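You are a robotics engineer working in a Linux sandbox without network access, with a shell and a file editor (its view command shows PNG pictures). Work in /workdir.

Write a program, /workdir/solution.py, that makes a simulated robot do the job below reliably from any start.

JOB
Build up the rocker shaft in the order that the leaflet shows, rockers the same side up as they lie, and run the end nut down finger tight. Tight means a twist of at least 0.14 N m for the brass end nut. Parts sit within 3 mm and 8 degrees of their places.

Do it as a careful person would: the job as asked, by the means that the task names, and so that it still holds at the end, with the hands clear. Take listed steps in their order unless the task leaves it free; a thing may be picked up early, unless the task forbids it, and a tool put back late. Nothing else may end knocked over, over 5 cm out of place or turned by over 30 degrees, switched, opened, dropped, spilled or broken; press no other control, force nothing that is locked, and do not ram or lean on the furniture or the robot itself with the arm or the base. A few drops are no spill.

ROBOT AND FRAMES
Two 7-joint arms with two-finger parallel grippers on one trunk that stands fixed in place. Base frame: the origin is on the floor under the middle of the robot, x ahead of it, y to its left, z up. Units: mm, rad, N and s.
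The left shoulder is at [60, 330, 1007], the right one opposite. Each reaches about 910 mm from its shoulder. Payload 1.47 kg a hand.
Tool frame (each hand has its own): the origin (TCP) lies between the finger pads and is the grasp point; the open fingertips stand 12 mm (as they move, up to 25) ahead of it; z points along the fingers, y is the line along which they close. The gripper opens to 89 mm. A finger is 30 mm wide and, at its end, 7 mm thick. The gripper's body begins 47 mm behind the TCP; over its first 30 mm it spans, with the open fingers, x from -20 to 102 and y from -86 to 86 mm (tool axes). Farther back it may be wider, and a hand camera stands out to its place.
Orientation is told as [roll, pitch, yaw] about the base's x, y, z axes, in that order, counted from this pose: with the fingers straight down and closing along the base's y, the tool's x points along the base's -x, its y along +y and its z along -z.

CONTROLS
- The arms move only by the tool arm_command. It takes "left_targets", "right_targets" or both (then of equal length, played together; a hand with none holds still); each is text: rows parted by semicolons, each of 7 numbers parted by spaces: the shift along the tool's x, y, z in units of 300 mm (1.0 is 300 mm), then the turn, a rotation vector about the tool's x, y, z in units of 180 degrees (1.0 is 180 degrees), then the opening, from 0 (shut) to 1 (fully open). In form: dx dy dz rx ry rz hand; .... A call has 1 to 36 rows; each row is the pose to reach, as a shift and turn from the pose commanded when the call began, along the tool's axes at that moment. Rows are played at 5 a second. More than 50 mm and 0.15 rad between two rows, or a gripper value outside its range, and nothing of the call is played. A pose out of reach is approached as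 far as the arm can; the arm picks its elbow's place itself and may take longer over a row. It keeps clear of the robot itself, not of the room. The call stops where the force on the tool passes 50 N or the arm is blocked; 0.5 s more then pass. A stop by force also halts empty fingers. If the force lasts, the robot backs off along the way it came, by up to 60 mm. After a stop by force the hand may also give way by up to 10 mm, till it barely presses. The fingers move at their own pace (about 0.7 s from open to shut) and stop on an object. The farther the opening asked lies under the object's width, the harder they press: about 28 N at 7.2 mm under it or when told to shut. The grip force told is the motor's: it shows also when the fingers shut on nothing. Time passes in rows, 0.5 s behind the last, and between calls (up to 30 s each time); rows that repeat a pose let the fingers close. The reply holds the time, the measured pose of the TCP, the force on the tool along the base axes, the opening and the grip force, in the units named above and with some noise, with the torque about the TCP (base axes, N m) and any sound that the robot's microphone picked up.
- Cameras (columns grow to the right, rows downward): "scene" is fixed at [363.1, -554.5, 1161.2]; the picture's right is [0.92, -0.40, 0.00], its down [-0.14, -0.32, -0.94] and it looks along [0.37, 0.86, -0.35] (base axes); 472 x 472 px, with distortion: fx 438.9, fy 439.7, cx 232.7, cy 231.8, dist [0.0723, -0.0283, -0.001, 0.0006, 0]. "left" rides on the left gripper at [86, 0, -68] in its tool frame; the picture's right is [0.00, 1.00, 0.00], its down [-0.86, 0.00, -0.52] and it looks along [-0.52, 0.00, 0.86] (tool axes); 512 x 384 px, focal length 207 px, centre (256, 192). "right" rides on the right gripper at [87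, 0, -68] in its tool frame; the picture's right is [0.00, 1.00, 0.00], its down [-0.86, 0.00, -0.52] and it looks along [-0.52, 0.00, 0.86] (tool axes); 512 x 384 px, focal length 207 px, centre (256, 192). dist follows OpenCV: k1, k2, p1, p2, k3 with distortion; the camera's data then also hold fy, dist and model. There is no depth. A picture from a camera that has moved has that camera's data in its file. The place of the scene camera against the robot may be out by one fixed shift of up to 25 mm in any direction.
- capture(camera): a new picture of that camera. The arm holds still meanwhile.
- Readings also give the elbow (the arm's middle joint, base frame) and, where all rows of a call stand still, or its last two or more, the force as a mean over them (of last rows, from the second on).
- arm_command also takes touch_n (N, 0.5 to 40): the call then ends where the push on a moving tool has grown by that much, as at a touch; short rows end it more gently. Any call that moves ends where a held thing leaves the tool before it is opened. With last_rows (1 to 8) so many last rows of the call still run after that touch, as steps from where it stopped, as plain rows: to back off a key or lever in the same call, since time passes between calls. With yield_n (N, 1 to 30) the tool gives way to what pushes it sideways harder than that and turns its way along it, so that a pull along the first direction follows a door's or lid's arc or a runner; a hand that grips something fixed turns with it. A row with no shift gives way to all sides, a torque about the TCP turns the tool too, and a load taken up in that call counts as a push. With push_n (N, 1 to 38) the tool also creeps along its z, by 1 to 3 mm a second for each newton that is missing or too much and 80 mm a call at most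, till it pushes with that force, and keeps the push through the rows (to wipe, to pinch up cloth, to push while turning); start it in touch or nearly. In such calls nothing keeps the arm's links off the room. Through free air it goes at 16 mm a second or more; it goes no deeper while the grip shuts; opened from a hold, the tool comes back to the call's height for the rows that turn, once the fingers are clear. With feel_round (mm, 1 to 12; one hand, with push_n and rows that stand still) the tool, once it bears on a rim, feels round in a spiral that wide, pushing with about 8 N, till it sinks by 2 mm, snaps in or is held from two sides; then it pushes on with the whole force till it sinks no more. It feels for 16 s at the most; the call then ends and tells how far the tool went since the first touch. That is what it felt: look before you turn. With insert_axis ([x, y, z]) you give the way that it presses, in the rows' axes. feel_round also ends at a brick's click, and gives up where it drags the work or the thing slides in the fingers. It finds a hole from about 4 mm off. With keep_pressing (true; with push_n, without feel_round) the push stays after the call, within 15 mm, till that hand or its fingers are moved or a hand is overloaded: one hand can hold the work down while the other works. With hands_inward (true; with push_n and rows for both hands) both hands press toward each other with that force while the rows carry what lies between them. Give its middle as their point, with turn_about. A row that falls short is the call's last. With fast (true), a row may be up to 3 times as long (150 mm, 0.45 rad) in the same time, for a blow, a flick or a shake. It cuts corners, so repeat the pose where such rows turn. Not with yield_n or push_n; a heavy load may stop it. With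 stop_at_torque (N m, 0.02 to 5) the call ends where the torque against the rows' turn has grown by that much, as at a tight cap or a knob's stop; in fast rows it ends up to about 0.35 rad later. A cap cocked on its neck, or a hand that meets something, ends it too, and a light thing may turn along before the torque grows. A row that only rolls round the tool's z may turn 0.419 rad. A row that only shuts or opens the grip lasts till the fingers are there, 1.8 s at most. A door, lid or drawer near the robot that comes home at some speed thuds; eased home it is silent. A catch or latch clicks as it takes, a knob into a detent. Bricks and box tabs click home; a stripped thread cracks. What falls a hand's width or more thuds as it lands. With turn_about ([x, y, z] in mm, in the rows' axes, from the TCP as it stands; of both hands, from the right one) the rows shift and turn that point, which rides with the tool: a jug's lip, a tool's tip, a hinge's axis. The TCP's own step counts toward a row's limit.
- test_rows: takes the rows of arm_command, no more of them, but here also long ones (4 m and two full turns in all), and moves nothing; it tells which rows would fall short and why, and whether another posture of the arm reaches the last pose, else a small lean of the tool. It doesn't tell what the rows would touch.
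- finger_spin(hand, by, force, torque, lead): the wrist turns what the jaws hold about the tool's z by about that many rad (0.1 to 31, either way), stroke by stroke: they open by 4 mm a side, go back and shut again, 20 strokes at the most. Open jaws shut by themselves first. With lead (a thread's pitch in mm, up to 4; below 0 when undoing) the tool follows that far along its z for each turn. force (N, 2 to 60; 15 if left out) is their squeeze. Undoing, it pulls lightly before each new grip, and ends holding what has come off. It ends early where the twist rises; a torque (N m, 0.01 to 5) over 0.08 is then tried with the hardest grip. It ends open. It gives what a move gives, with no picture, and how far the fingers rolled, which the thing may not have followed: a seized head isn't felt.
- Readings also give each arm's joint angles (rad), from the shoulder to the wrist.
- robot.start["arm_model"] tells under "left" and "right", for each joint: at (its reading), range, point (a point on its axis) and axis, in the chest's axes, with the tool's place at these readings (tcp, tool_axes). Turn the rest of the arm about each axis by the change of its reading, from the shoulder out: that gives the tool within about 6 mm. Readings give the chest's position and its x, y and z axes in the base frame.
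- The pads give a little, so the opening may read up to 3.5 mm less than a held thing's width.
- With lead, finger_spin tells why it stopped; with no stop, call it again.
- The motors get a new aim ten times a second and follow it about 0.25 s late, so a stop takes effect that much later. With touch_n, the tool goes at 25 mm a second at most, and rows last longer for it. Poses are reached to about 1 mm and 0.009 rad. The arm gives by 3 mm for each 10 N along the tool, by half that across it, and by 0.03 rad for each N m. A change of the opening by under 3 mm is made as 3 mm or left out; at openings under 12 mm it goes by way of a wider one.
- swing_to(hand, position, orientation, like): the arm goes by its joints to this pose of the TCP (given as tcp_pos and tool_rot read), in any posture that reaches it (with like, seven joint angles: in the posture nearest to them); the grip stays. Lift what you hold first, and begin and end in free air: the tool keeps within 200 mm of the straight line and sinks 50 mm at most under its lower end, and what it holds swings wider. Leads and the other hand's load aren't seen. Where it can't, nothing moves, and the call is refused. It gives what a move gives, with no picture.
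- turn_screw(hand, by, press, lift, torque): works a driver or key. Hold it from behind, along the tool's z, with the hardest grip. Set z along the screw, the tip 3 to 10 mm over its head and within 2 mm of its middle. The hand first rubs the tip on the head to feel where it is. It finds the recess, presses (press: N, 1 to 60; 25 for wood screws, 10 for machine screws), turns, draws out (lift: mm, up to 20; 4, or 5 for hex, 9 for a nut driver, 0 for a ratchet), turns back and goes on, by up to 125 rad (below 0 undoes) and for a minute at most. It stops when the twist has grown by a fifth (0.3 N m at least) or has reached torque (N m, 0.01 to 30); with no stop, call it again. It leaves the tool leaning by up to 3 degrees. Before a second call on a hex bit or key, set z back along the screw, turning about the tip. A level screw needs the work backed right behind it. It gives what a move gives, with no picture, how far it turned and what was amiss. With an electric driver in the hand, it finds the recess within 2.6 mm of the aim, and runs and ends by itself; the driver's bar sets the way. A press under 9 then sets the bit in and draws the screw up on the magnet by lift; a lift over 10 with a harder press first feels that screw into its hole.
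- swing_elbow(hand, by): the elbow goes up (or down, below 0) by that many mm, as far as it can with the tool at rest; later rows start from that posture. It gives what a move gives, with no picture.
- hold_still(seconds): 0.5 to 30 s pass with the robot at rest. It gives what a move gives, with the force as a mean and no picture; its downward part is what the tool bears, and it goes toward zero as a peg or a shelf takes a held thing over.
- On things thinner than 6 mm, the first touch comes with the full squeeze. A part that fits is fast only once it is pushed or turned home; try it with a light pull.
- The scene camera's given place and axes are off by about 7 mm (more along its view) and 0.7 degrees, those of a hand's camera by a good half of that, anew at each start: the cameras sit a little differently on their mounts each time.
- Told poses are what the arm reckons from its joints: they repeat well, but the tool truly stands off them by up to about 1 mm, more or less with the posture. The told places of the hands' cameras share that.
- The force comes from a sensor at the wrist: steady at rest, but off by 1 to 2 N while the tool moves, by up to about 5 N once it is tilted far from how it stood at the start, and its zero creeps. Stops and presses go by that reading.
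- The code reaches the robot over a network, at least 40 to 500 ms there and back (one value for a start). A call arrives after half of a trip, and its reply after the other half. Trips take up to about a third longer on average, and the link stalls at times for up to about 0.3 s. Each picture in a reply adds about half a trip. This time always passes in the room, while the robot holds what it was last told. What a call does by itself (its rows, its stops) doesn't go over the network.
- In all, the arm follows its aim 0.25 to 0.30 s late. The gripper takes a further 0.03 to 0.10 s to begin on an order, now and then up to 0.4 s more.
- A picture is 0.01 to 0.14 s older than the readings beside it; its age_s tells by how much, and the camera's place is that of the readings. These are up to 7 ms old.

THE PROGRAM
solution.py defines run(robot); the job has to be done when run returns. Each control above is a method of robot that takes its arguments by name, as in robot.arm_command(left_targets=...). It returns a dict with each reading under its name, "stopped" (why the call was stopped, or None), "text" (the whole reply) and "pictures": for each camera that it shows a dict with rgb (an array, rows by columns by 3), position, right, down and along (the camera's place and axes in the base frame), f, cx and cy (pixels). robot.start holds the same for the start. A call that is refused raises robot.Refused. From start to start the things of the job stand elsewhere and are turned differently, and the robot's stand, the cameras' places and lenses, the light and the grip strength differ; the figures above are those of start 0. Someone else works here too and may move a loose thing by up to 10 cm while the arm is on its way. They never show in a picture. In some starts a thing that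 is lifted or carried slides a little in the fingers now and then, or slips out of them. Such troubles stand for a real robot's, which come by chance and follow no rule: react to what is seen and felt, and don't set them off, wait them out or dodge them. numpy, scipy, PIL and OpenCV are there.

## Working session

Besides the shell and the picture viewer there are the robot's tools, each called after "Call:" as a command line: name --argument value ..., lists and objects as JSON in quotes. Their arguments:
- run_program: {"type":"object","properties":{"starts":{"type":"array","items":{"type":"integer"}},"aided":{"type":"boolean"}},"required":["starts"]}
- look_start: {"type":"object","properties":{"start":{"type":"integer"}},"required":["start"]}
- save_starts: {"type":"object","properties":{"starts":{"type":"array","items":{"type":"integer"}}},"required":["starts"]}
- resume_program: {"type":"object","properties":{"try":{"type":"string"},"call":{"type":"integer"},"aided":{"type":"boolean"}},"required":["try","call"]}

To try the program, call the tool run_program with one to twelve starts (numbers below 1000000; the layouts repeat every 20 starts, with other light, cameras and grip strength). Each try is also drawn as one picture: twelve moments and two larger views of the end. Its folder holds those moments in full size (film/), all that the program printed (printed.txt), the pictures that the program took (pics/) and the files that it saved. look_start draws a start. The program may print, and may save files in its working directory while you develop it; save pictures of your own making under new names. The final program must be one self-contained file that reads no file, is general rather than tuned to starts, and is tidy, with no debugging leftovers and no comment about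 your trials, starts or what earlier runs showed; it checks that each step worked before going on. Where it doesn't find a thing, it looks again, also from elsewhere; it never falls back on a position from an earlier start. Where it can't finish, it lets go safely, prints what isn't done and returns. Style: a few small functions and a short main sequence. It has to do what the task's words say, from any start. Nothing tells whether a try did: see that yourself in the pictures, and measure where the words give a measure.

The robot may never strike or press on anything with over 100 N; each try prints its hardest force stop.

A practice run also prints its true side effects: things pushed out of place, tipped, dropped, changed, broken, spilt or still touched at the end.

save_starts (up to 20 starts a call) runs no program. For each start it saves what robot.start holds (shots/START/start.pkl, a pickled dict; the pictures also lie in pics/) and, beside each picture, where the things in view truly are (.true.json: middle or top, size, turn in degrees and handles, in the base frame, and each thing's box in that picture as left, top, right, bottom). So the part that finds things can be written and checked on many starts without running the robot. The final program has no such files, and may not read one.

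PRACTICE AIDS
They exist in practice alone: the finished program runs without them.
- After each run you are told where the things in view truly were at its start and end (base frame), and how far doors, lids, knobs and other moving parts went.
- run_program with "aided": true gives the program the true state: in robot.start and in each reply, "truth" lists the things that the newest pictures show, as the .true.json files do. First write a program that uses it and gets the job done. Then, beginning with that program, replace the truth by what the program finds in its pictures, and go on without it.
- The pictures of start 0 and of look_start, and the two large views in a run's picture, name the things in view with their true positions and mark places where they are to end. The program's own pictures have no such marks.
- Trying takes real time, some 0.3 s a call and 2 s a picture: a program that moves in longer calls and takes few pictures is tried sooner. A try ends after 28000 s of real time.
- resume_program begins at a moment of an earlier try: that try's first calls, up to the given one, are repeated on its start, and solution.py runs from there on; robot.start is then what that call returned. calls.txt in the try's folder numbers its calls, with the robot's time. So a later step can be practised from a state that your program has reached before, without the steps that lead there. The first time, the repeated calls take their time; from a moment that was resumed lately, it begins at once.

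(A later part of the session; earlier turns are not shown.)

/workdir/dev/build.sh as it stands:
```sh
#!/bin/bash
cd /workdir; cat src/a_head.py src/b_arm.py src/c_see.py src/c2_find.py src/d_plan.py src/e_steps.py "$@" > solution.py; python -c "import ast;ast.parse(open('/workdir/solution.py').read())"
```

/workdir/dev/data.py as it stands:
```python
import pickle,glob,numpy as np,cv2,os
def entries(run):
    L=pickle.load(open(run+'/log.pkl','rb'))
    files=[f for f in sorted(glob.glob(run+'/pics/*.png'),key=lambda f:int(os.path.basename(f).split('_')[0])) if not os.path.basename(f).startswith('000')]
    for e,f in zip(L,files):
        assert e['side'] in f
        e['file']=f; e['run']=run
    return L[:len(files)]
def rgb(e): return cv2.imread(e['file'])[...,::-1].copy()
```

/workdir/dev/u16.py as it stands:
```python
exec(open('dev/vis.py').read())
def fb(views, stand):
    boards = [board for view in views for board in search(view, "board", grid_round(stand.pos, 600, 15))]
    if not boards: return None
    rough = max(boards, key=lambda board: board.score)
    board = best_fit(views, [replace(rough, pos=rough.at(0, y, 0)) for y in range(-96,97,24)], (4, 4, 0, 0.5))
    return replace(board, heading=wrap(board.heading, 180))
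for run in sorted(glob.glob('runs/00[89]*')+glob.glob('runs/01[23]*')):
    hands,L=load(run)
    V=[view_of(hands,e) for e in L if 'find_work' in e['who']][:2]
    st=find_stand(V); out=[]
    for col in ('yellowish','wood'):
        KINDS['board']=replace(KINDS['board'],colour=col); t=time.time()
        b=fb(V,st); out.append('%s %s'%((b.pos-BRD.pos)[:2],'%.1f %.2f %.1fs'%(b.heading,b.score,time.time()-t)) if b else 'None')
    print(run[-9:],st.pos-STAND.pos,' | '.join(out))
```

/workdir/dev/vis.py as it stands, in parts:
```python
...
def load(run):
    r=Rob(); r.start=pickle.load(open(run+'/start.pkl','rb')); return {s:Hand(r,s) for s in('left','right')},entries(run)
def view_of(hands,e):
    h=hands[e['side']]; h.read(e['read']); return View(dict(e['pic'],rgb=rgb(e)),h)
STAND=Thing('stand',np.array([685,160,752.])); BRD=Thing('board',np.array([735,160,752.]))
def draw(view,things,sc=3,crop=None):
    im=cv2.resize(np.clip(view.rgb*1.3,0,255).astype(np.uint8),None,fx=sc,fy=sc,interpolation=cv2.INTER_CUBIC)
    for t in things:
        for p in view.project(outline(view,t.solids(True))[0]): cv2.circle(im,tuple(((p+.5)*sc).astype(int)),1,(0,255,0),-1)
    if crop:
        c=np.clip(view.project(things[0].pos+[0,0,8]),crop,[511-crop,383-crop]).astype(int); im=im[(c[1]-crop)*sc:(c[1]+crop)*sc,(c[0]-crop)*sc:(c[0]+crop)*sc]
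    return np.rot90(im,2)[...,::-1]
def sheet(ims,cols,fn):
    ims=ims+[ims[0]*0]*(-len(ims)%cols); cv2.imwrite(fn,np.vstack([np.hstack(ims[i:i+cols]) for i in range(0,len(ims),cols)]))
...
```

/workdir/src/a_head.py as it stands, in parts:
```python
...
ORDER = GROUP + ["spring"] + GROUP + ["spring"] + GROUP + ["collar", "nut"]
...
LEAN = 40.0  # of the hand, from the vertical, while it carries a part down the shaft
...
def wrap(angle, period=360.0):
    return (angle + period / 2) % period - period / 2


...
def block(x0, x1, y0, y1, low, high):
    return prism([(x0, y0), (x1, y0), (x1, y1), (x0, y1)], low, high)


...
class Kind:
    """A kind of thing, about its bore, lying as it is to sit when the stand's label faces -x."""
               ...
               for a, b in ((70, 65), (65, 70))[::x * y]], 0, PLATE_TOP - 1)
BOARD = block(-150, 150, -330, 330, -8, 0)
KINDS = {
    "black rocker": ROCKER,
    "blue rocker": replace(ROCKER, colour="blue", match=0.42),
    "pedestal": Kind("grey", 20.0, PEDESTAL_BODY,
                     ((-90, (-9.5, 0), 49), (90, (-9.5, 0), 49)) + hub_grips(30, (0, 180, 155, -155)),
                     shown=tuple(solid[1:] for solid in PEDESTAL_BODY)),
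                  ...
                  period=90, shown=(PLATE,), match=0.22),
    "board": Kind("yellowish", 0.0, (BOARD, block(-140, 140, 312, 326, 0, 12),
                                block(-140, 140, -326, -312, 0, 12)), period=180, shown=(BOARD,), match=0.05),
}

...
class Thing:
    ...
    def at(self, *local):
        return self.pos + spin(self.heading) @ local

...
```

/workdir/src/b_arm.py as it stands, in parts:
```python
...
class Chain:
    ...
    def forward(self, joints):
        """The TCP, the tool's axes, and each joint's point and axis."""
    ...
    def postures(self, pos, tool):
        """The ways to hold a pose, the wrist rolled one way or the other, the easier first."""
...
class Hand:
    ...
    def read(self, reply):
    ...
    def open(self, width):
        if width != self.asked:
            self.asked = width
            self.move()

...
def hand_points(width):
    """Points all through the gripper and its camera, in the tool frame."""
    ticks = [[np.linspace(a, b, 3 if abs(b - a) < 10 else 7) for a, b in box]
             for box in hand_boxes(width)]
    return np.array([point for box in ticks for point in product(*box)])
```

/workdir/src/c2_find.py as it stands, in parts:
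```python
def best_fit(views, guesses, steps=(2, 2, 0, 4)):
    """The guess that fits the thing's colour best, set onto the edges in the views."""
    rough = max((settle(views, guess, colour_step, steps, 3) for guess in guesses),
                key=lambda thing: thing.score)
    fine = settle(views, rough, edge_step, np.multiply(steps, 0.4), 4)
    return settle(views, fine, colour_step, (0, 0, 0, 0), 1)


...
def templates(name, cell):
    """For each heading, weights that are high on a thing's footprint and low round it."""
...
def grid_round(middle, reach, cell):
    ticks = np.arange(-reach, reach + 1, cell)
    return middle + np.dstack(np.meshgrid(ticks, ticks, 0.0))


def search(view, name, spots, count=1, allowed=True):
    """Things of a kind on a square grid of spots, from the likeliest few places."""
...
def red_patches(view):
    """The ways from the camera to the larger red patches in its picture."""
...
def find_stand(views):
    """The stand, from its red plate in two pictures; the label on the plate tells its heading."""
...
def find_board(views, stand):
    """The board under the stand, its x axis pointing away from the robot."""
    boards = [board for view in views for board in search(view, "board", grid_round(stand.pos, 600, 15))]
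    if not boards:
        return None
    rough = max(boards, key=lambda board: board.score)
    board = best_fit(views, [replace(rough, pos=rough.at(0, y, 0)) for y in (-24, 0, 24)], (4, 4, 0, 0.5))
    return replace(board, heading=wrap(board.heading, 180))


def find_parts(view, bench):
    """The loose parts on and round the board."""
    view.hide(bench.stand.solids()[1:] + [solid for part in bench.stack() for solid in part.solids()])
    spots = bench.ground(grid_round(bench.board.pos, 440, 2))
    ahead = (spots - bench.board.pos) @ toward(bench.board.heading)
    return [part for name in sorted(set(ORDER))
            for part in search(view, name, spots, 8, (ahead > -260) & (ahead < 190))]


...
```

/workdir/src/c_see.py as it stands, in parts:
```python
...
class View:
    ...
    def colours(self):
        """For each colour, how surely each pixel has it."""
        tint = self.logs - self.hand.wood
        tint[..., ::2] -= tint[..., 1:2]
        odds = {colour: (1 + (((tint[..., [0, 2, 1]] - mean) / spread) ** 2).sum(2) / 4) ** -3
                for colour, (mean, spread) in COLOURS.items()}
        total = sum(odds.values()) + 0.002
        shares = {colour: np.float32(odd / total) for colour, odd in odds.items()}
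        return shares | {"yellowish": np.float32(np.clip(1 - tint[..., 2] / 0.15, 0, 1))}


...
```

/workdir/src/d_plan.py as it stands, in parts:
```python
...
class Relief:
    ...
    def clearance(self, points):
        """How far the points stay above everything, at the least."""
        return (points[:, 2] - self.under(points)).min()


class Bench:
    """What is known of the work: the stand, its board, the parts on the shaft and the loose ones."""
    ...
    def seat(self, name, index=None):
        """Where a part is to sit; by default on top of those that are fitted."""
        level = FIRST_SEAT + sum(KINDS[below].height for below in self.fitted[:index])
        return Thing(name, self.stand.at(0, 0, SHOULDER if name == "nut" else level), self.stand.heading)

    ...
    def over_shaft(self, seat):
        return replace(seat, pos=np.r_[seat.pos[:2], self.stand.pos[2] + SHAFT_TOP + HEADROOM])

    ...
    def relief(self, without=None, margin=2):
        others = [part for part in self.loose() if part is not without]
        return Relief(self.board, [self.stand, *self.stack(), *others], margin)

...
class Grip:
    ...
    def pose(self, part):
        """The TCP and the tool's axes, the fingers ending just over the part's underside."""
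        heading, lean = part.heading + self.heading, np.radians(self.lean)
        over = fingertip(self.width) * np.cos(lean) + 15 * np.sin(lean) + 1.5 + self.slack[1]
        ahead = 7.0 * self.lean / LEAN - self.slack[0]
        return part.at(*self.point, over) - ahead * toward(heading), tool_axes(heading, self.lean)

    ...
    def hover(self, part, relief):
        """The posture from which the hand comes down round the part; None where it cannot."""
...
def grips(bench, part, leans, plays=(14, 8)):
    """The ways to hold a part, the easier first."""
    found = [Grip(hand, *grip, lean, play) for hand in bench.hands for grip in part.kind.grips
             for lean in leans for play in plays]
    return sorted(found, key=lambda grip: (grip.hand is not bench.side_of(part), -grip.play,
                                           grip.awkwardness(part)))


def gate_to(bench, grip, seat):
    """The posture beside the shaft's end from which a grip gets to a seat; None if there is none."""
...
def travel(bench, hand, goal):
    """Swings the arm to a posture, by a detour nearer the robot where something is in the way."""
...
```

```bash
cd /workdir; sed -i 's/    st=find_stand(V); out=\[\]/    st=find_stand(V) if len(V)==2 else None; out=[]\n    if st is None: print(run,"no stand",len(V),[e["side"] for e in L[:3]]); continue/' dev/u16.py; python dev/u16.py; cat dev/u2.py | head -20
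```

```text
08_start0 [ 4.11 -0.12 -1.62] [ 6.46 -4.72] 0.2 0.21 0.1s | [  6.21 -10.82] 0.3 0.45 0.1s
runs/008_start3 no stand 2 ['left', 'right', 'right']
9_start10 [ 0.48  3.04 -2.94] [2.7  1.53] -0.0 0.25 0.1s | [ 2.72 -1.71] 0.0 0.40 0.1s
9_start11 [0.73 0.56 0.34] [ 3.23 -7.89] 0.0 0.30 0.1s | [2.98 1.16] 0.0 0.40 0.1s
9_start12 [ 3.34 -1.8  -3.09] [5.54 2.9 ] -0.2 0.14 0.1s | [ 5.54 -6.85] -0.2 0.36 0.1s
9_start13 [-8.26 -1.31 -2.96] [6.14 2.84] 0.0 0.22 0.1s | [  6.08 -10.41] 0.0 0.28 0.1s
09_start6 [ 1.25 -1.12  0.31] [ 3.7  -0.12] 0.5 0.30 0.1s | [ 3.7  -0.12] 0.5 0.42 0.1s
09_start7 [ 0.13 -2.9   1.39] [ 2.58 -1.85] 0.0 0.28 0.1s | [ 2.58 -1.95] 0.0 0.41 0.1s
09_start8 [-1.09 -0.47 -0.7 ] [3.91 0.08] 0.0 0.31 0.1s | [ 4.41 -0.67] 0.3 0.34 0.1s
09_start9 [ 4.06 -0.92  0.76] [5.98 2.18] -0.3 0.24 0.1s | [ 6.04 -8.32] -0.2 0.35 0.1s
2_start14 [0.71 0.67 2.27] [3.31 0.32] -0.2 0.36 0.1s | [3.36 0.42] -0.2 0.44 0.1s
2_start15 [ 0.36 -1.22 -0.95] [3.01 0.33] -0.2 0.33 0.1s | [3.17 0.28] -0.2 0.41 0.1s
2_start16 [ 0.39 -7.43 -2.93] [ 5.34 -3.28] -0.2 0.27 0.1s | [  7.94 -12.68] 0.3 0.28 0.1s
2_start17 [ 1.69 -1.06 -3.23] [-0.51  2.04] 0.5 0.29 0.1s | [ -0.61 -11.65] 0.5 0.36 0.1s
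3_start12 [ 5.73 -2.88 -5.16] [7.38 3.87] -0.2 0.14 0.1s | [ 7.28 -6.18] -0.2 0.34 0.1s
3_start14 [-0.92  0.89  2.99] [ 2.43 -0.06] -0.2 0.36 0.1s | [ 2.43 -0.11] -0.2 0.43 0.1s
3_start15 [-1.39 -0.77 -0.24] [2.56 0.63] -0.3 0.33 0.1s | [2.56 0.63] -0.3 0.39 0.1s
3_start16 [ 0.26 -7.53 -3.09] [ 7.01 -3.23] 0.3 0.24 0.1s | [  7.61 -12.43] 0.5 0.28 0.1s
3_start17 [ 2.35 -1.23 -3.88] [-0.25  2.47] 0.5 0.28 0.1s | [  4.65 -11.28] 0.5 0.39 0.1s
13_start3 [ 5.6  -5.66 -8.12] [ 6.76 76.04] 0.1 0.22 0.1s | [6.75 3.54] 0.0 0.42 0.1s
exec(open('dev/vis.py').read())
ims=[]
for run in sorted(glob.glob('runs/00[89]*')):
    hands,L=load(run)
    V=[view_of(hands,e) for e in L if 'find_work' in e['who']][:2]
    t=time.time()
    print(run,[len(red_patches(v)) for v in V],end=' ')
    st=find_stand(V)
    if st is None: print('none'); continue
    b=find_board(V,st)
    print(st.pos-STAND.pos,'%.1f %.2f'%(st.heading,st.score),b.pos-BRD.pos,'%.1f %.2f'%(b.heading,b.score),'t%.1f'%(time.time()-t),hands['left'].chain.points[0],hands['left'].wood)
```

```bash
cd /workdir; cat > dev/u16.py <<'EOF'
exec(open('dev/vis.py').read())
def fb(views, stand, n):
    boards = [board for view in views for board in search(view, "board", grid_round(stand.pos, 600, 15))]
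    if not boards: return None
    rough = max(boards, key=lambda board: board.score)
    board = best_fit(views, [replace(rough, pos=rough.at(0, y, 0)) for y in range(-n,n+1,24)], (4, 4, 0, 0.5))
    return replace(board, heading=wrap(board.heading, 180))
for run in sorted(glob.glob('runs/00[89]*')+glob.glob('runs/01[3]*')):
    hands,L=load(run)
    V=[view_of(hands,e) for e in L if 'find_work' in e['who']][:2]
    st=find_stand(V) if len(V)==2 else None; out=[]
    if st is None: print(run,"no stand",[len(red_patches(v)) for v in V]); sheet([draw(v,[STAND],1) for v in V],2,'v/a.png'); continue
    for half,lo in ((330,-8),(326,-8),(320,-8),(326,-1)):
        KINDS['board']=replace(KINDS['board'],colour='wood',shown=(block(-150,150,-half,half,lo,0),)); templates.cache_clear()
        b=fb(V,st,48); out.append('%s %s'%((b.pos-BRD.pos)[:2].round(),'%.1f %.2f'%(b.heading,b.score)) if b else 'None')
    print(run[-9:],' | '.join(out))
EOF
python dev/u16.py
```

```text
08_start0 [  6. -11.] 0.3 0.45 | [ 6. -7.] 0.3 0.45 | [ 6. -0.] 0.2 0.52 | [ 1. -6.] 0.2 0.42
runs/008_start3 no stand [4, 7]
9_start10 [ 3. -2.] 0.0 0.40 | [ 3. -4.] 0.1 0.44 | [3. 6.] 0.0 0.41 | [-3.  9.] 0.1 0.41
9_start11 [3. 1.] 0.0 0.40 | [ 3. -4.] 0.0 0.39 | [3. 7.] 0.0 0.41 | [-2. -7.] 0.1 0.40
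9_start12 [ 6. -7.] -0.2 0.36 | [ 6. -2.] -0.3 0.38 | [ 6. -1.] -0.2 0.40 | [ 0. -3.] -0.2 0.33
9_start13 [  6. -10.] 0.0 0.28 | [ 6. -3.] 0.0 0.27 | [ 6. -8.] 0.0 0.27 | [ 1. -7.] 0.0 0.30
09_start6 [ 4. -0.] 0.5 0.42 | [ 4. -6.] 0.5 0.40 | [3. 4.] 0.5 0.40 | [-2. -9.] 0.5 0.45
09_start7 [ 3. -2.] 0.0 0.41 | [  3. -12.] 0.0 0.42 | [ 3. -5.] 0.0 0.41 | [-3. -8.] 0.1 0.36
09_start8 [ 4. -1.] 0.3 0.34 | [ 4. -5.] 0.3 0.33 | [4. 6.] 0.4 0.33 | [-2. -8.] 0.5 0.35
09_start9 [ 6. -8.] -0.2 0.35 | [ 6. -8.] -0.2 0.41 | [ 6. -2.] -0.3 0.41 | [ 1. -5.] -0.2 0.34
3_start12 [ 7. -6.] -0.2 0.34 | [ 7. -2.] -0.2 0.36 | [7. 0.] -0.2 0.38 | [ 2. -3.] -0.2 0.32
3_start14 [ 2. -0.] -0.2 0.43 | [ 2. -5.] -0.1 0.39 | [2. 9.] -0.2 0.44 | [-3. -6.] -0.0 0.38
3_start15 [3. 1.] -0.3 0.39 | [ 3. -5.] -0.3 0.39 | [ 3. -9.] -0.2 0.40 | [-3. -9.] -0.2 0.41
3_start16 [  8. -12.] 0.5 0.28 | [ 8. -8.] 0.3 0.29 | [  8. -14.] 0.4 0.33 | [ -1. -10.] -0.3 0.30
3_start17 [  5. -11.] 0.5 0.39 | [ 4. -3.] 0.5 0.37 | [ 4. -8.] 0.4 0.38 | [-0. -7.] 0.5 0.41
13_start3 [7. 4.] 0.0 0.42 | [ 7. -7.] 0.1 0.42 | [ 7. 12.] 0.0 0.39 | [ 2. -3.] 0.1 0.35
```

View /workdir/v/a.png

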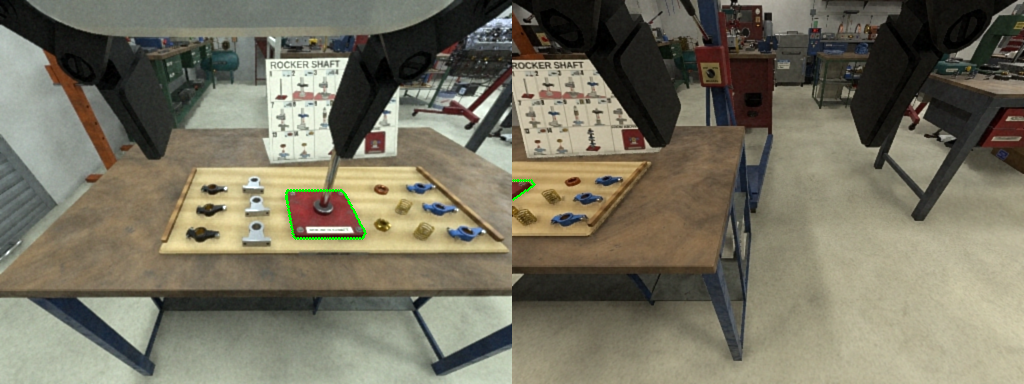

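```bash
cd /workdir; cat > dev/u17.py <<'EOF'
exec(open('dev/vis.py').read())
hands,L=load('runs/013_start16'); H=[hands['left'],hands['right']]
print(H[0].chain.low,H[0].chain.high)
b=Bench(H,STAND,BRD); b.fitted=ORDER[:9]
p=Thing('pedestal',np.array([789.5,311,752.]),3.)
b.seen[H[0]]=[p]; rel=b.relief(p)
for g in grips(b,p,[LEAN],[14]):
    if g.hand is not H[0]: continue
    pos,axes=g.pose(p)
    print(g.heading,g.width,'pick',g.hand.chain.postures(pos,axes),'hover',g.hover(p,rel),'clear',rel.clearance(pos + hand_points(g.width+14) @ axes.T))
    s=b.seat('pedestal'); print('     top',g.hand.chain.postures(*g.pose(b.over_shaft(s))),'gate',gate_to(b,g,s))
EOF
python dev/u17.py; grep -E "#2(1[0-9]|2[0-7]) " runs/013_start16/printed.txt | cut -c1-190 | head -12
```

```text
[-3.05 -2.02 -3.05 -0.05 -3.05 -1.66 -3.05] [3.05 2.06 3.05 3.16 3.05 3.11 3.05]
-90 49 pick [] hover None clear 3.4007068533113625
     top [array([-0.06,  0.51,  0.11,  1.25,  0.66,  1.39,  1.49])] gate [-0.24  0.56  0.11  1.17  0.63  1.54  1.37]
0 30 pick [array([ 0.05,  0.84, -0.11,  1.67, -0.66, -0.08, -2.41]), array([ 0.22,  0.86, -0.13,  1.67,  0.67, -0.08,  2.68])] hover [-0.06  0.64  0.05  1.73 -0.54  0.09 -2.59] clear 2.438404442820797
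     top [array([ 0.29,  0.13,  0.01,  1.91, -0.44,  0.47, -2.52])] gate [ 0.36 -0.21  0.01  2.27 -0.53  0.47 -2.37]
-155 30 pick [] hover None clear -244.94957154873498
     top [] gate None
180 30 pick [] hover None clear -249.29049005974252
     top [] gate None
155 30 pick [] hover None clear -249.29049005974252
     top [] gate None
90 49 pick [] hover None clear 3.4007068533113625
     top [] gate None
   #210 persist>inspect picture
   #211 t454 persist>inspect>back_off l arm_c p[644.4, 258.0, 1063.0] w41.6 F[0.4, 0.2, 0.3] q[-0.2, 0.2, 0.1, 1.7, 0.7, 1.2, 1.6]  
   #212 t456 persist>fetch>survey>go>travel>swing l swing p[664.9, 396.2, 999.5] w41.6 F[0.2, 0.1, -0.3] q[-0.1, 0.5, -0.0, 1.3, 0.1, 1.4, 1.4]  
   #213 t458 persist>fetch>survey>open l arm_c p[664.9, 396.2, 999.4] w88.8 F[0.2, 0.0, -0.1] q[-0.1, 0.5, -0.0, 1.3, 0.1, 1.4, 1.4]  
   #214 persist>fetch>survey picture
   #215 t462 persist>fetch>pick_up>go>travel>swing l swing p[780.5, 307.6, 871.2] w88.8 F[0.9, -0.1, 0.0] q[0.2, 0.6, -0.1, 1.7, 0.6, 0.1, 2.6]  
   #216 t464 persist>fetch>pick_up>open l arm_c p[780.5, 308.6, 871.7] w44.3 F[0.7, 0.1, 0.0] q[0.1, 0.6, -0.1, 1.7, 0.6, 0.1, 2.6]  
   #217 persist>fetch>pick_up picture
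   #218 t466 persist>fetch>pick_up>close_on l arm_c p[784.0, 308.8, 818.1] w44.3 F[0.3, 0.1, -0.1] q[0.1, 0.8, 0.0, 1.7, 0.6, -0.0, 2.5]  
   #219 t469 persist>fetch>pick_up>close_on l arm_c p[783.5, 308.4, 781.4] w44.3 F[0.9, 0.2, -0.1] q[0.0, 0.8, 0.1, 1.7, 0.6, -0.1, 2.5]  
   #220 t470 persist>fetch>pick_up>close_on>open l arm_c p[783.6, 308.7, 781.8] w28.8 F[0.6, 0.2, 0.0] q[0.0, 0.8, 0.1, 1.7, 0.6, -0.1, 2.5]  
   #221 t472 persist>fetch>pick_up l arm_c p[783.5, 307.9, 872.1] w28.8 F[0.9, 0.3, -0.9] q[0.2, 0.7, -0.1, 1.7, 0.6, 0.1, 2.5]  
```

```bash
cd /workdir; sed -n '/#221 /,/#228 /p' runs/013_start16/printed.txt | cut -c1-170; cat > dev/u18.py <<'EOF'
exec(open('dev/u17.py').read().split('for g in')[0])
h=H[0]; g=[g for g in grips(b,p,[LEAN],[14]) if g.hand is h and g.heading==0][0]
b.seen[h]=[]
goal=gate_to(b,g,b.seat('pedestal')); h.joints=np.array([0.2, 0.7, -0.1, 1.7, 0.6, 0.1, 2.5]); h.grip=g; h.width=28.8
def sw(q):
    p=h.chain.forward(q)[0]; big=abs(q[6]-h.joints[6])>3
    print('   ',h.chain.forward(h.joints)[0].round(),'->',p.round(),'BIG' if big else '')
    if big: return False
    h.joints=q; return True
h.swing=sw
try: travel(b,h,goal)
except Trouble: pass
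EOF
python dev/u18.py | head -32
```

```text
   #221 t472 persist>fetch>pick_up l arm_c p[783.5, 307.9, 872.1] w28.8 F[0.9, 0.3, -0.9] q[0.2, 0.7, -0.1, 1.7, 0.6, 0.1, 2.5]  
   #222 persist>bring_over_shaft>travel>swing REFUSED it found no way there; nothing moved
   #223 t475 persist>bring_over_shaft>travel>swing l swing p[743.4, 307.0, 1050.5] w28.8 F[0.6, 0.2, -0.8] q[0.1, 0.3, -0.1, 1.8, 0.2, 0.4, 2.9]  
   #224 persist>bring_over_shaft>travel>swing REFUSED it found no way there; nothing moved
   #225 persist>bring_over_shaft>travel>swing REFUSED it found no way there; nothing moved
   #226 t478 persist>bring_over_shaft>travel>swing l swing p[584.1, 307.3, 1050.5] w28.8 F[0.8, 0.2, -1.0] q[-0.1, -0.3, 0.2, 2.4, 0.2, 0.3, 2.9]  
   #227 persist>bring_over_shaft>travel>swing REFUSED it found no way there; nothing moved
   #228 t480 persist>bring_over_shaft>travel>swing l swing p[506.2, 409.0, 1191.7] w28.8 F[1.3, 0.3, -1.2] q[-0.1, -0.7, 0.0, 2.6, 0.7, 0.1, 2.5]  
[-3.05 -2.02 -3.05 -0.05 -3.05 -1.66 -3.05] [3.05 2.06 3.05 3.16 3.05 3.11 3.05]
    [779. 281. 843.] -> [ 484.  400. 1117.] BIG
    [779. 281. 843.] -> [ 739.  281. 1052.] 
    [ 739.  281. 1052.] -> [ 568.  160. 1056.] BIG
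    [ 739.  281. 1052.] -> [ 579.  281. 1052.] 
    [ 579.  281. 1052.] -> [ 568.  160. 1056.] BIG
    [ 579.  281. 1052.] -> [ 507.  408. 1193.] 
    [ 507.  408. 1193.] -> [ 568.  160. 1056.] BIG
    [ 507.  408. 1193.] -> [ 739.  281. 1052.] 
    [ 739.  281. 1052.] -> [ 528.  160. 1052.] BIG
    [ 739.  281. 1052.] -> [ 579.  281. 1052.] 
    [ 579.  281. 1052.] -> [ 528.  160. 1052.] BIG
    [ 579.  281. 1052.] -> [ 507.  408. 1193.] 
    [ 507.  408. 1193.] -> [ 528.  160. 1052.] BIG
    [ 507.  408. 1193.] -> [ 739.  281. 1052.] 
    [ 739.  281. 1052.] -> [ 484.  400. 1117.] BIG
    [ 739.  281. 1052.] -> [ 739.  281. 1052.] 
    [ 739.  281. 1052.] -> [ 368.  160. 1052.] BIG
    [ 739.  281. 1052.] -> [ 507.  408. 1193.] 
    [ 507.  408. 1193.] -> [ 484.  400. 1117.] BIG
    [ 507.  408. 1193.] -> [ 579.  281. 1052.] 
    [ 579.  281. 1052.] -> [ 484.  400. 1117.] BIG
    [ 579.  281. 1052.] -> [ 507.  408. 1193.] 
    [ 507.  408. 1193.] -> [ 368.  160. 1052.] BIG
    [ 507.  408. 1193.] -> [ 579.  281. 1052.] 
    [ 579.  281. 1052.] -> [ 368.  160. 1052.] BIG
    [ 579.  281. 1052.] -> [ 568.  160. 1056.] BIG
    [ 579.  281. 1052.] -> [ 528.  160. 1052.] BIG
    [ 579.  281. 1052.] -> [ 484.  400. 1117.] BIG
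    [ 579.  281. 1052.] -> [ 368.  160. 1052.] BIG
    [ 579.  281. 1052.] -> [ 739.  281. 1052.] 
    [ 739.  281. 1052.] -> [ 568.  160. 1056.] BIG
```

```bash
cd /workdir; python - <<'EOF'
import re,glob,numpy as np
for run in sorted(glob.glob('runs/013*')):
    last={}
    for l in open(run+'/printed.txt'):
        m=re.match(r'   #(\d+) t\S+ (\S+) (.) (\S+) p(\[.*?\]) w(\S+) F\[.*?\] q(\[.*?\])',l)
        if m:
            q=np.array(eval(m[7])); 
            if m[4]=='swing' and m[3] in last and abs(q[6]-last[m[3]][1][6])>2.5: print(run[-7:],m[1],m[2][-30:],m[3],last[m[3]][0],'->',m[5],m[6],last[m[3]][1][6],q[6])
            last[m[3]]=(m[5],q)
    print(run,'refused',sum('REFUSED' in l for l in open(run+'/printed.txt')))
EOF
```

```text
runs/013_start12 refused 0
start14 57 >fetch>pick_up>go>travel>swing l [598.1, 361.0, 991.3] -> [702.8, 303.6, 871.9] 88.8 1.4 -2.4
start14 75 ch>survey>go>park>travel>swing l [577.5, 158.9, 913.7] -> [420.3, 300.3, 1036.6] 43.6 -1.7 2.1
start14 140 >fetch>pick_up>go>travel>swing l [663.5, 400.6, 999.0] -> [653.3, 348.7, 871.0] 88.3 1.4 -2.9
start14 160 ch>survey>go>park>travel>swing l [578.0, 160.9, 997.1] -> [420.3, 299.5, 1037.0] 43.6 -2.2 2.1
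start14 255 >bring_over_shaft>travel>swing l [581.9, 312.1, 1051.1] -> [369.6, 161.4, 1051.1] 28.8 2.9 -2.2
start14 266 ch>survey>go>park>travel>swing l [578.6, 161.7, 1078.8] -> [420.6, 299.9, 1037.2] 43.6 -2.5 2.1
runs/013_start14 refused 12
start15 243 >bring_over_shaft>travel>swing l [581.2, 311.1, 1051.7] -> [369.2, 160.6, 1051.4] 29.2 2.9 -2.2
start15 254 ch>survey>go>park>travel>swing l [580.2, 157.8, 1077.5] -> [419.8, 299.8, 1036.6] 43.5 -2.4 2.1
runs/013_start15 refused 12
start16 245 >bring_over_shaft>travel>swing l [584.0, 306.7, 1050.4] -> [367.9, 157.8, 1051.0] 28.8 2.9 -2.1
start16 259 t>fetch>survey>go>travel>swing l [578.2, 157.8, 1078.1] -> [600.2, 356.7, 991.5] 44.3 -2.4 1.4
runs/013_start16 refused 12
start17 242 >bring_over_shaft>travel>swing l [582.8, 310.3, 1050.4] -> [368.7, 157.8, 1050.6] 28.8 2.9 -2.1
start17 253 ch>survey>go>park>travel>swing l [578.4, 157.1, 1078.9] -> [419.5, 300.4, 1037.1] 43.6 -2.4 2.1
start17 323 t>fetch>survey>go>travel>swing l [582.5, 166.5, 1062.3] -> [593.0, 361.6, 991.2] 39.2 -2.8 1.4
runs/013_start17 refused 12
_start3 255 >fetch>pick_up>go>travel>swing r [642.3, -156.4, 951.1] -> [493.2, -131.0, 859.9] 88.8 1.8 -0.9
_start3 258 ch>survey>go>park>travel>swing r [493.3, -130.9, 860.1] -> [420.0, -299.7, 1037.0] 42.0 -0.9 2.1
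_start3 265 >fetch>pick_up>go>travel>swing r [667.0, -76.5, 999.6] -> [503.4, -100.3, 859.7] 88.4 1.9 -2.3
_start3 268 ch>survey>go>park>travel>swing r [503.5, -100.1, 859.6] -> [420.1, -299.4, 1037.3] 42.4 -2.3 2.1
runs/013_start3 refused 0
```

```bash
cd /workdir; ls dev runs/011_start8; tail -32 runs/011_start8/solution.py | cut -c1-200; head -3 runs/013_start14/calls.txt | cut -c1-200; grep -n "finger_spin" runs/013_start14/calls.txt | cut -c1-200
```

```text
dev:
build.sh
colstat.py
data.py
e1.py
e2.py
e3.py
e4.py
e5.py
e6.py
e7.py
fing.py
kin.py
lib0.py
mont.py
mounts.pkl
nut1.py
offplan.py
rec.py
rect.py
show.py
stub.py
summ.py
t1.py
t2.py
t3.py
t4.py
t5.py
t6.py
track.py
u1.py
u10.py
u11.py
u12.py
u13.py
u14.py
u15.py
u16.py
u17.py
u18.py
u2.py
u3.py
u4.py
u5.py
u6.py
u7.py
u8.py
u9.py
vis.py

runs/011_start8:
calls.txt
film
film.png
pics
printed.txt
solution.py
        return '; '.join(' '.join('%.5f'%x for x in r) for r in rows)
    def go(s, p, R=None, grip=None, step=40, turn=0.13, hold=0, **kw):
        R = s.R if R is None else R
        r = s.take(s.robot.arm_command(**{s.side+'_targets': s.rows(p,R,grip,step,turn,hold)}, **kw))
        print(s.side,'go',np.round(p,1),'->',s.p,'err %.1f %.3f'%(np.linalg.norm(s.p-p),Rot.from_matrix(s.R.T@R).magnitude()),'F',s.force,'w',s.width,'q',s.q,r['stopped'])
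        return r
LOG=[]
def shot(robot, cam, tag=''):
    r = robot.capture(camera=cam); LOG.append((tag,cam,r)); pickle.dump(LOG,open('log.pkl','wb')); return r
def run(robot):
    A=Arm(robot,'left'); A.grip=0
    r=robot.capture(camera='right')
    def show(tag):
        print('>>',tag,A.p,A.force,A.r['stopped'] and A.r['stopped'][:90],[t['yaw']+90 for t in sorted(A.r['truth'],key=lambda t:t['centre'][2]) if t['centre'][2]>900],[(t['centre'],t['tilt']) for t i
    p0=np.array([685.2,160.3,1053.]); R=A.R
    rng=np.random.default_rng(0); cmd=None; E=[]
    swing(A,p0+[-60,0,0],R,A.q.tolist()); cmd=p0+[-60,0,0]; E.append(A.p-cmd)
    for k in range(24):
        d=rng.normal(size=3)*[1,1,.3]; d*=[20,20,3,3,1,0][k%6]/np.linalg.norm(d)
        if cmd[2]+d[2]>1055 or cmd[2]+d[2]<1045: d[2]*=-1
        if abs(cmd[0]+d[0]-625)>30: d[0]*=-1
        A.take(robot.arm_command(left_targets=' '.join('%.6f'%x for x in [*(R.T@d/300),0,0,0,0]))); cmd=cmd+d; E.append(A.p-cmd)
    print('>> err',np.round(E,1).tolist())
    for off in ((0,-2),(3,0),(-2.5,2.5)):
        A.go(p0+[*off,0],R,grip=0); A.go(p0+[*off,-7],R); A.go(p0+[*off,-16],R,step=0.6,touch_n=2); show('touch')
        A.take(robot.finger_spin(hand='left',by=5,force=20,torque=0.2,lead=1.5)); show('spin')
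        A.take(robot.finger_spin(hand='left',by=-9,force=20,lead=-1.5)); show('undo')
        A.go(A.p+[0,0,5],grip=0); show('up')
        R=A.R
    print(' '*2500)
def swing(A,p,R,like):
    r=A.take(A.robot.swing_to(hand=A.side,position=[float(x) for x in p],orientation=[float(x) for x in Rot.from_matrix(R@DOWN).as_euler('xyz')],like=like))
1 2.4 s swing_to
2 8.5 s swing_to
3 8.6 s capture
316:316 622.6 s finger_spin
317:317 682.6 s finger_spin
318:318 716.5 s finger_spin
```

```bash
cd /workdir; cp -r src src_013; python - <<'EOF'
import re
def sub(fn,a,b):
    s=open(fn).read(); assert s.count(a)==1,(fn,a,s.count(a)); open(fn,'w').write(s.replace(a,b))
sub('src/a_head.py','''BOARD = block(-150, 150, -330, 330, -8, 0)
''','''BOARD = block(-150, 150, -326, 326, -4, 0)
RAILS = block(-140, 140, 312, 326, 0, 12), block(-140, 140, -326, -312, 0, 12)
''')
sub('src/a_head.py','''    "board": Kind("yellowish", 0.0, (BOARD, block(-140, 140, 312, 326, 0, 12),
                                block(-140, 140, -326, -312, 0, 12)), period=180, shown=(BOARD,), match=0.05),
''','''    "board": Kind("wood", 0.0, (BOARD, *RAILS), period=180, shown=(BOARD,), match=0.1),
''')
sub('src/c_see.py','''        shares = {colour: np.float32(odd / total) for colour, odd in odds.items()}
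        return shares | {"yellowish": np.float32(np.clip(1 - tint[..., 2] / 0.15, 0, 1))}
''','''        return {colour: np.float32(odd / total) for colour, odd in odds.items()}
''')
sub('src/c2_find.py','for y in (-24, 0, 24)]','for y in range(-72, 73, 24)]')
sub('src/c2_find.py','(ahead > -260)','(ahead > -225)')
EOF
cat > dev/u16.py <<'EOF'
exec(open('dev/vis.py').read())
for run in sorted(glob.glob('runs/00[89]*')+glob.glob('runs/01[23]*')):
    hands,L=load(run)
    V=[view_of(hands,e) for e in L if 'find_work' in e['who']][:2]
    st=find_stand(V)
    if st is None: continue
    b=find_board(V,st); print(run[-9:],(b.pos-BRD.pos)[:2].round(),'%.1f %.2f'%(b.heading,b.score),end='; ')
EOF
python dev/u16.py; cat dev/u5.py | head -30
```

```text
08_start0 [ 3. -6.] 0.2 0.44; 9_start10 [-0. -4.] 0.0 0.43; 9_start11 [ 0. -4.] 0.0 0.37; 9_start12 [ 3. -3.] -0.2 0.35; 9_start13 [ 3. -6.] 0.0 0.32; 09_start6 [ 0. -6.] 0.6 0.39; 09_start7 [-1. -7.] 0.1 0.37; 09_start8 [ 1. -6.] 0.3 0.31; 09_start9 [ 3. -4.] -0.2 0.37; 2_start14 [ 1. -5.] -0.1 0.39; 2_start15 [ 0. -5.] -0.2 0.39; 2_start16 [ 2. -9.] -0.2 0.32; 2_start17 [ 1. -4.] 0.5 0.35; 3_start12 [ 4. -2.] -0.2 0.34; 3_start14 [-0. -6.] -0.1 0.39; 3_start15 [-0. -6.] -0.2 0.38; 3_start16 [ 2. -9.] -0.2 0.33; 3_start17 [ 1. -4.] 0.5 0.36; 13_start3 [ 4. -3.] 0.1 0.37; exec(open('dev/vis.py').read())
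from collections import defaultdict
rng=np.random.default_rng(0)
ims=[]
for run in sys.argv[1:]:
    hands,L=load(run); set_wood(hands,L); print(run)
    b=Bench(list(hands.values()),STAND,BRD)
    for e in L:
        T=true_things(e['truth'])
        if 'pick_up' in e['who']:
            v=view_of(hands,e); n,p,h=e['things']['part']; g=Thing(n,p+np.r_[rng.normal(0,2,2),0],h+rng.normal(0,2))
            f=best_fit([v],[g]); hd=np.degrees(np.arctan2(-v.hand.axes[1,0],-v.hand.axes[0,0]))
            d=spin(hd).T@(f.pos-p)
            alt={'nut':'spring','spring':'nut'}.get(n)
            off=[best_fit([v],[replace(g,pos=g.pos+o)]).score for o in([18,0,0],[0,18,0],[-18,0,0],[0,-18,0])]
            print(' pick',e['side'][0],'%-12s hd%4.0f d%s h%5.1f s%.2f off%.2f'%(n,hd,d[:2],wrap(f.heading-h,f.kind.period or 1e-9),f.score,max(off)), '%.2f'%best_fit([v],[replace(g,name=alt)]).score if alt else '')
        if 'inspect' in e['who']:
            v=view_of(hands,e); n,p,h=e['things']['seat']; t=[t for t in T if t.name==n and np.linalg.norm(t.pos-p)<8][0]
            v.hide([p+disc(9,KINDS[n].height,SHAFT_TOP-(p[2]-752))])
            G=[Thing(n,p,k) for k in range(0,int(KINDS[n].period) or 1,15)]
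            f=best_fit([v],G,(1,1,0,4)); hd=np.degrees(np.arctan2(-v.hand.axes[1,0],-v.hand.axes[0,0]))
            d=spin(hd).T@(f.pos-p)
            nxt=max(best_fit([v],[replace(g,pos=g.pos+[0,0,0]) for g in G if abs(wrap(g.heading))>40],(1,1,0,4)).score,0) if len(G)>5 else 0
            print(' seat',e['side'][0],'%-12s hd%4.0f d%s h%5.1f s%.2f other%.2f'%(n,hd,d[:2],wrap(f.heading-t.heading,f.kind.period or 1e-9),f.score,nxt))
            ims.append(draw(v,[f],2,60))
sheet(ims,12,'v/a.png')
```

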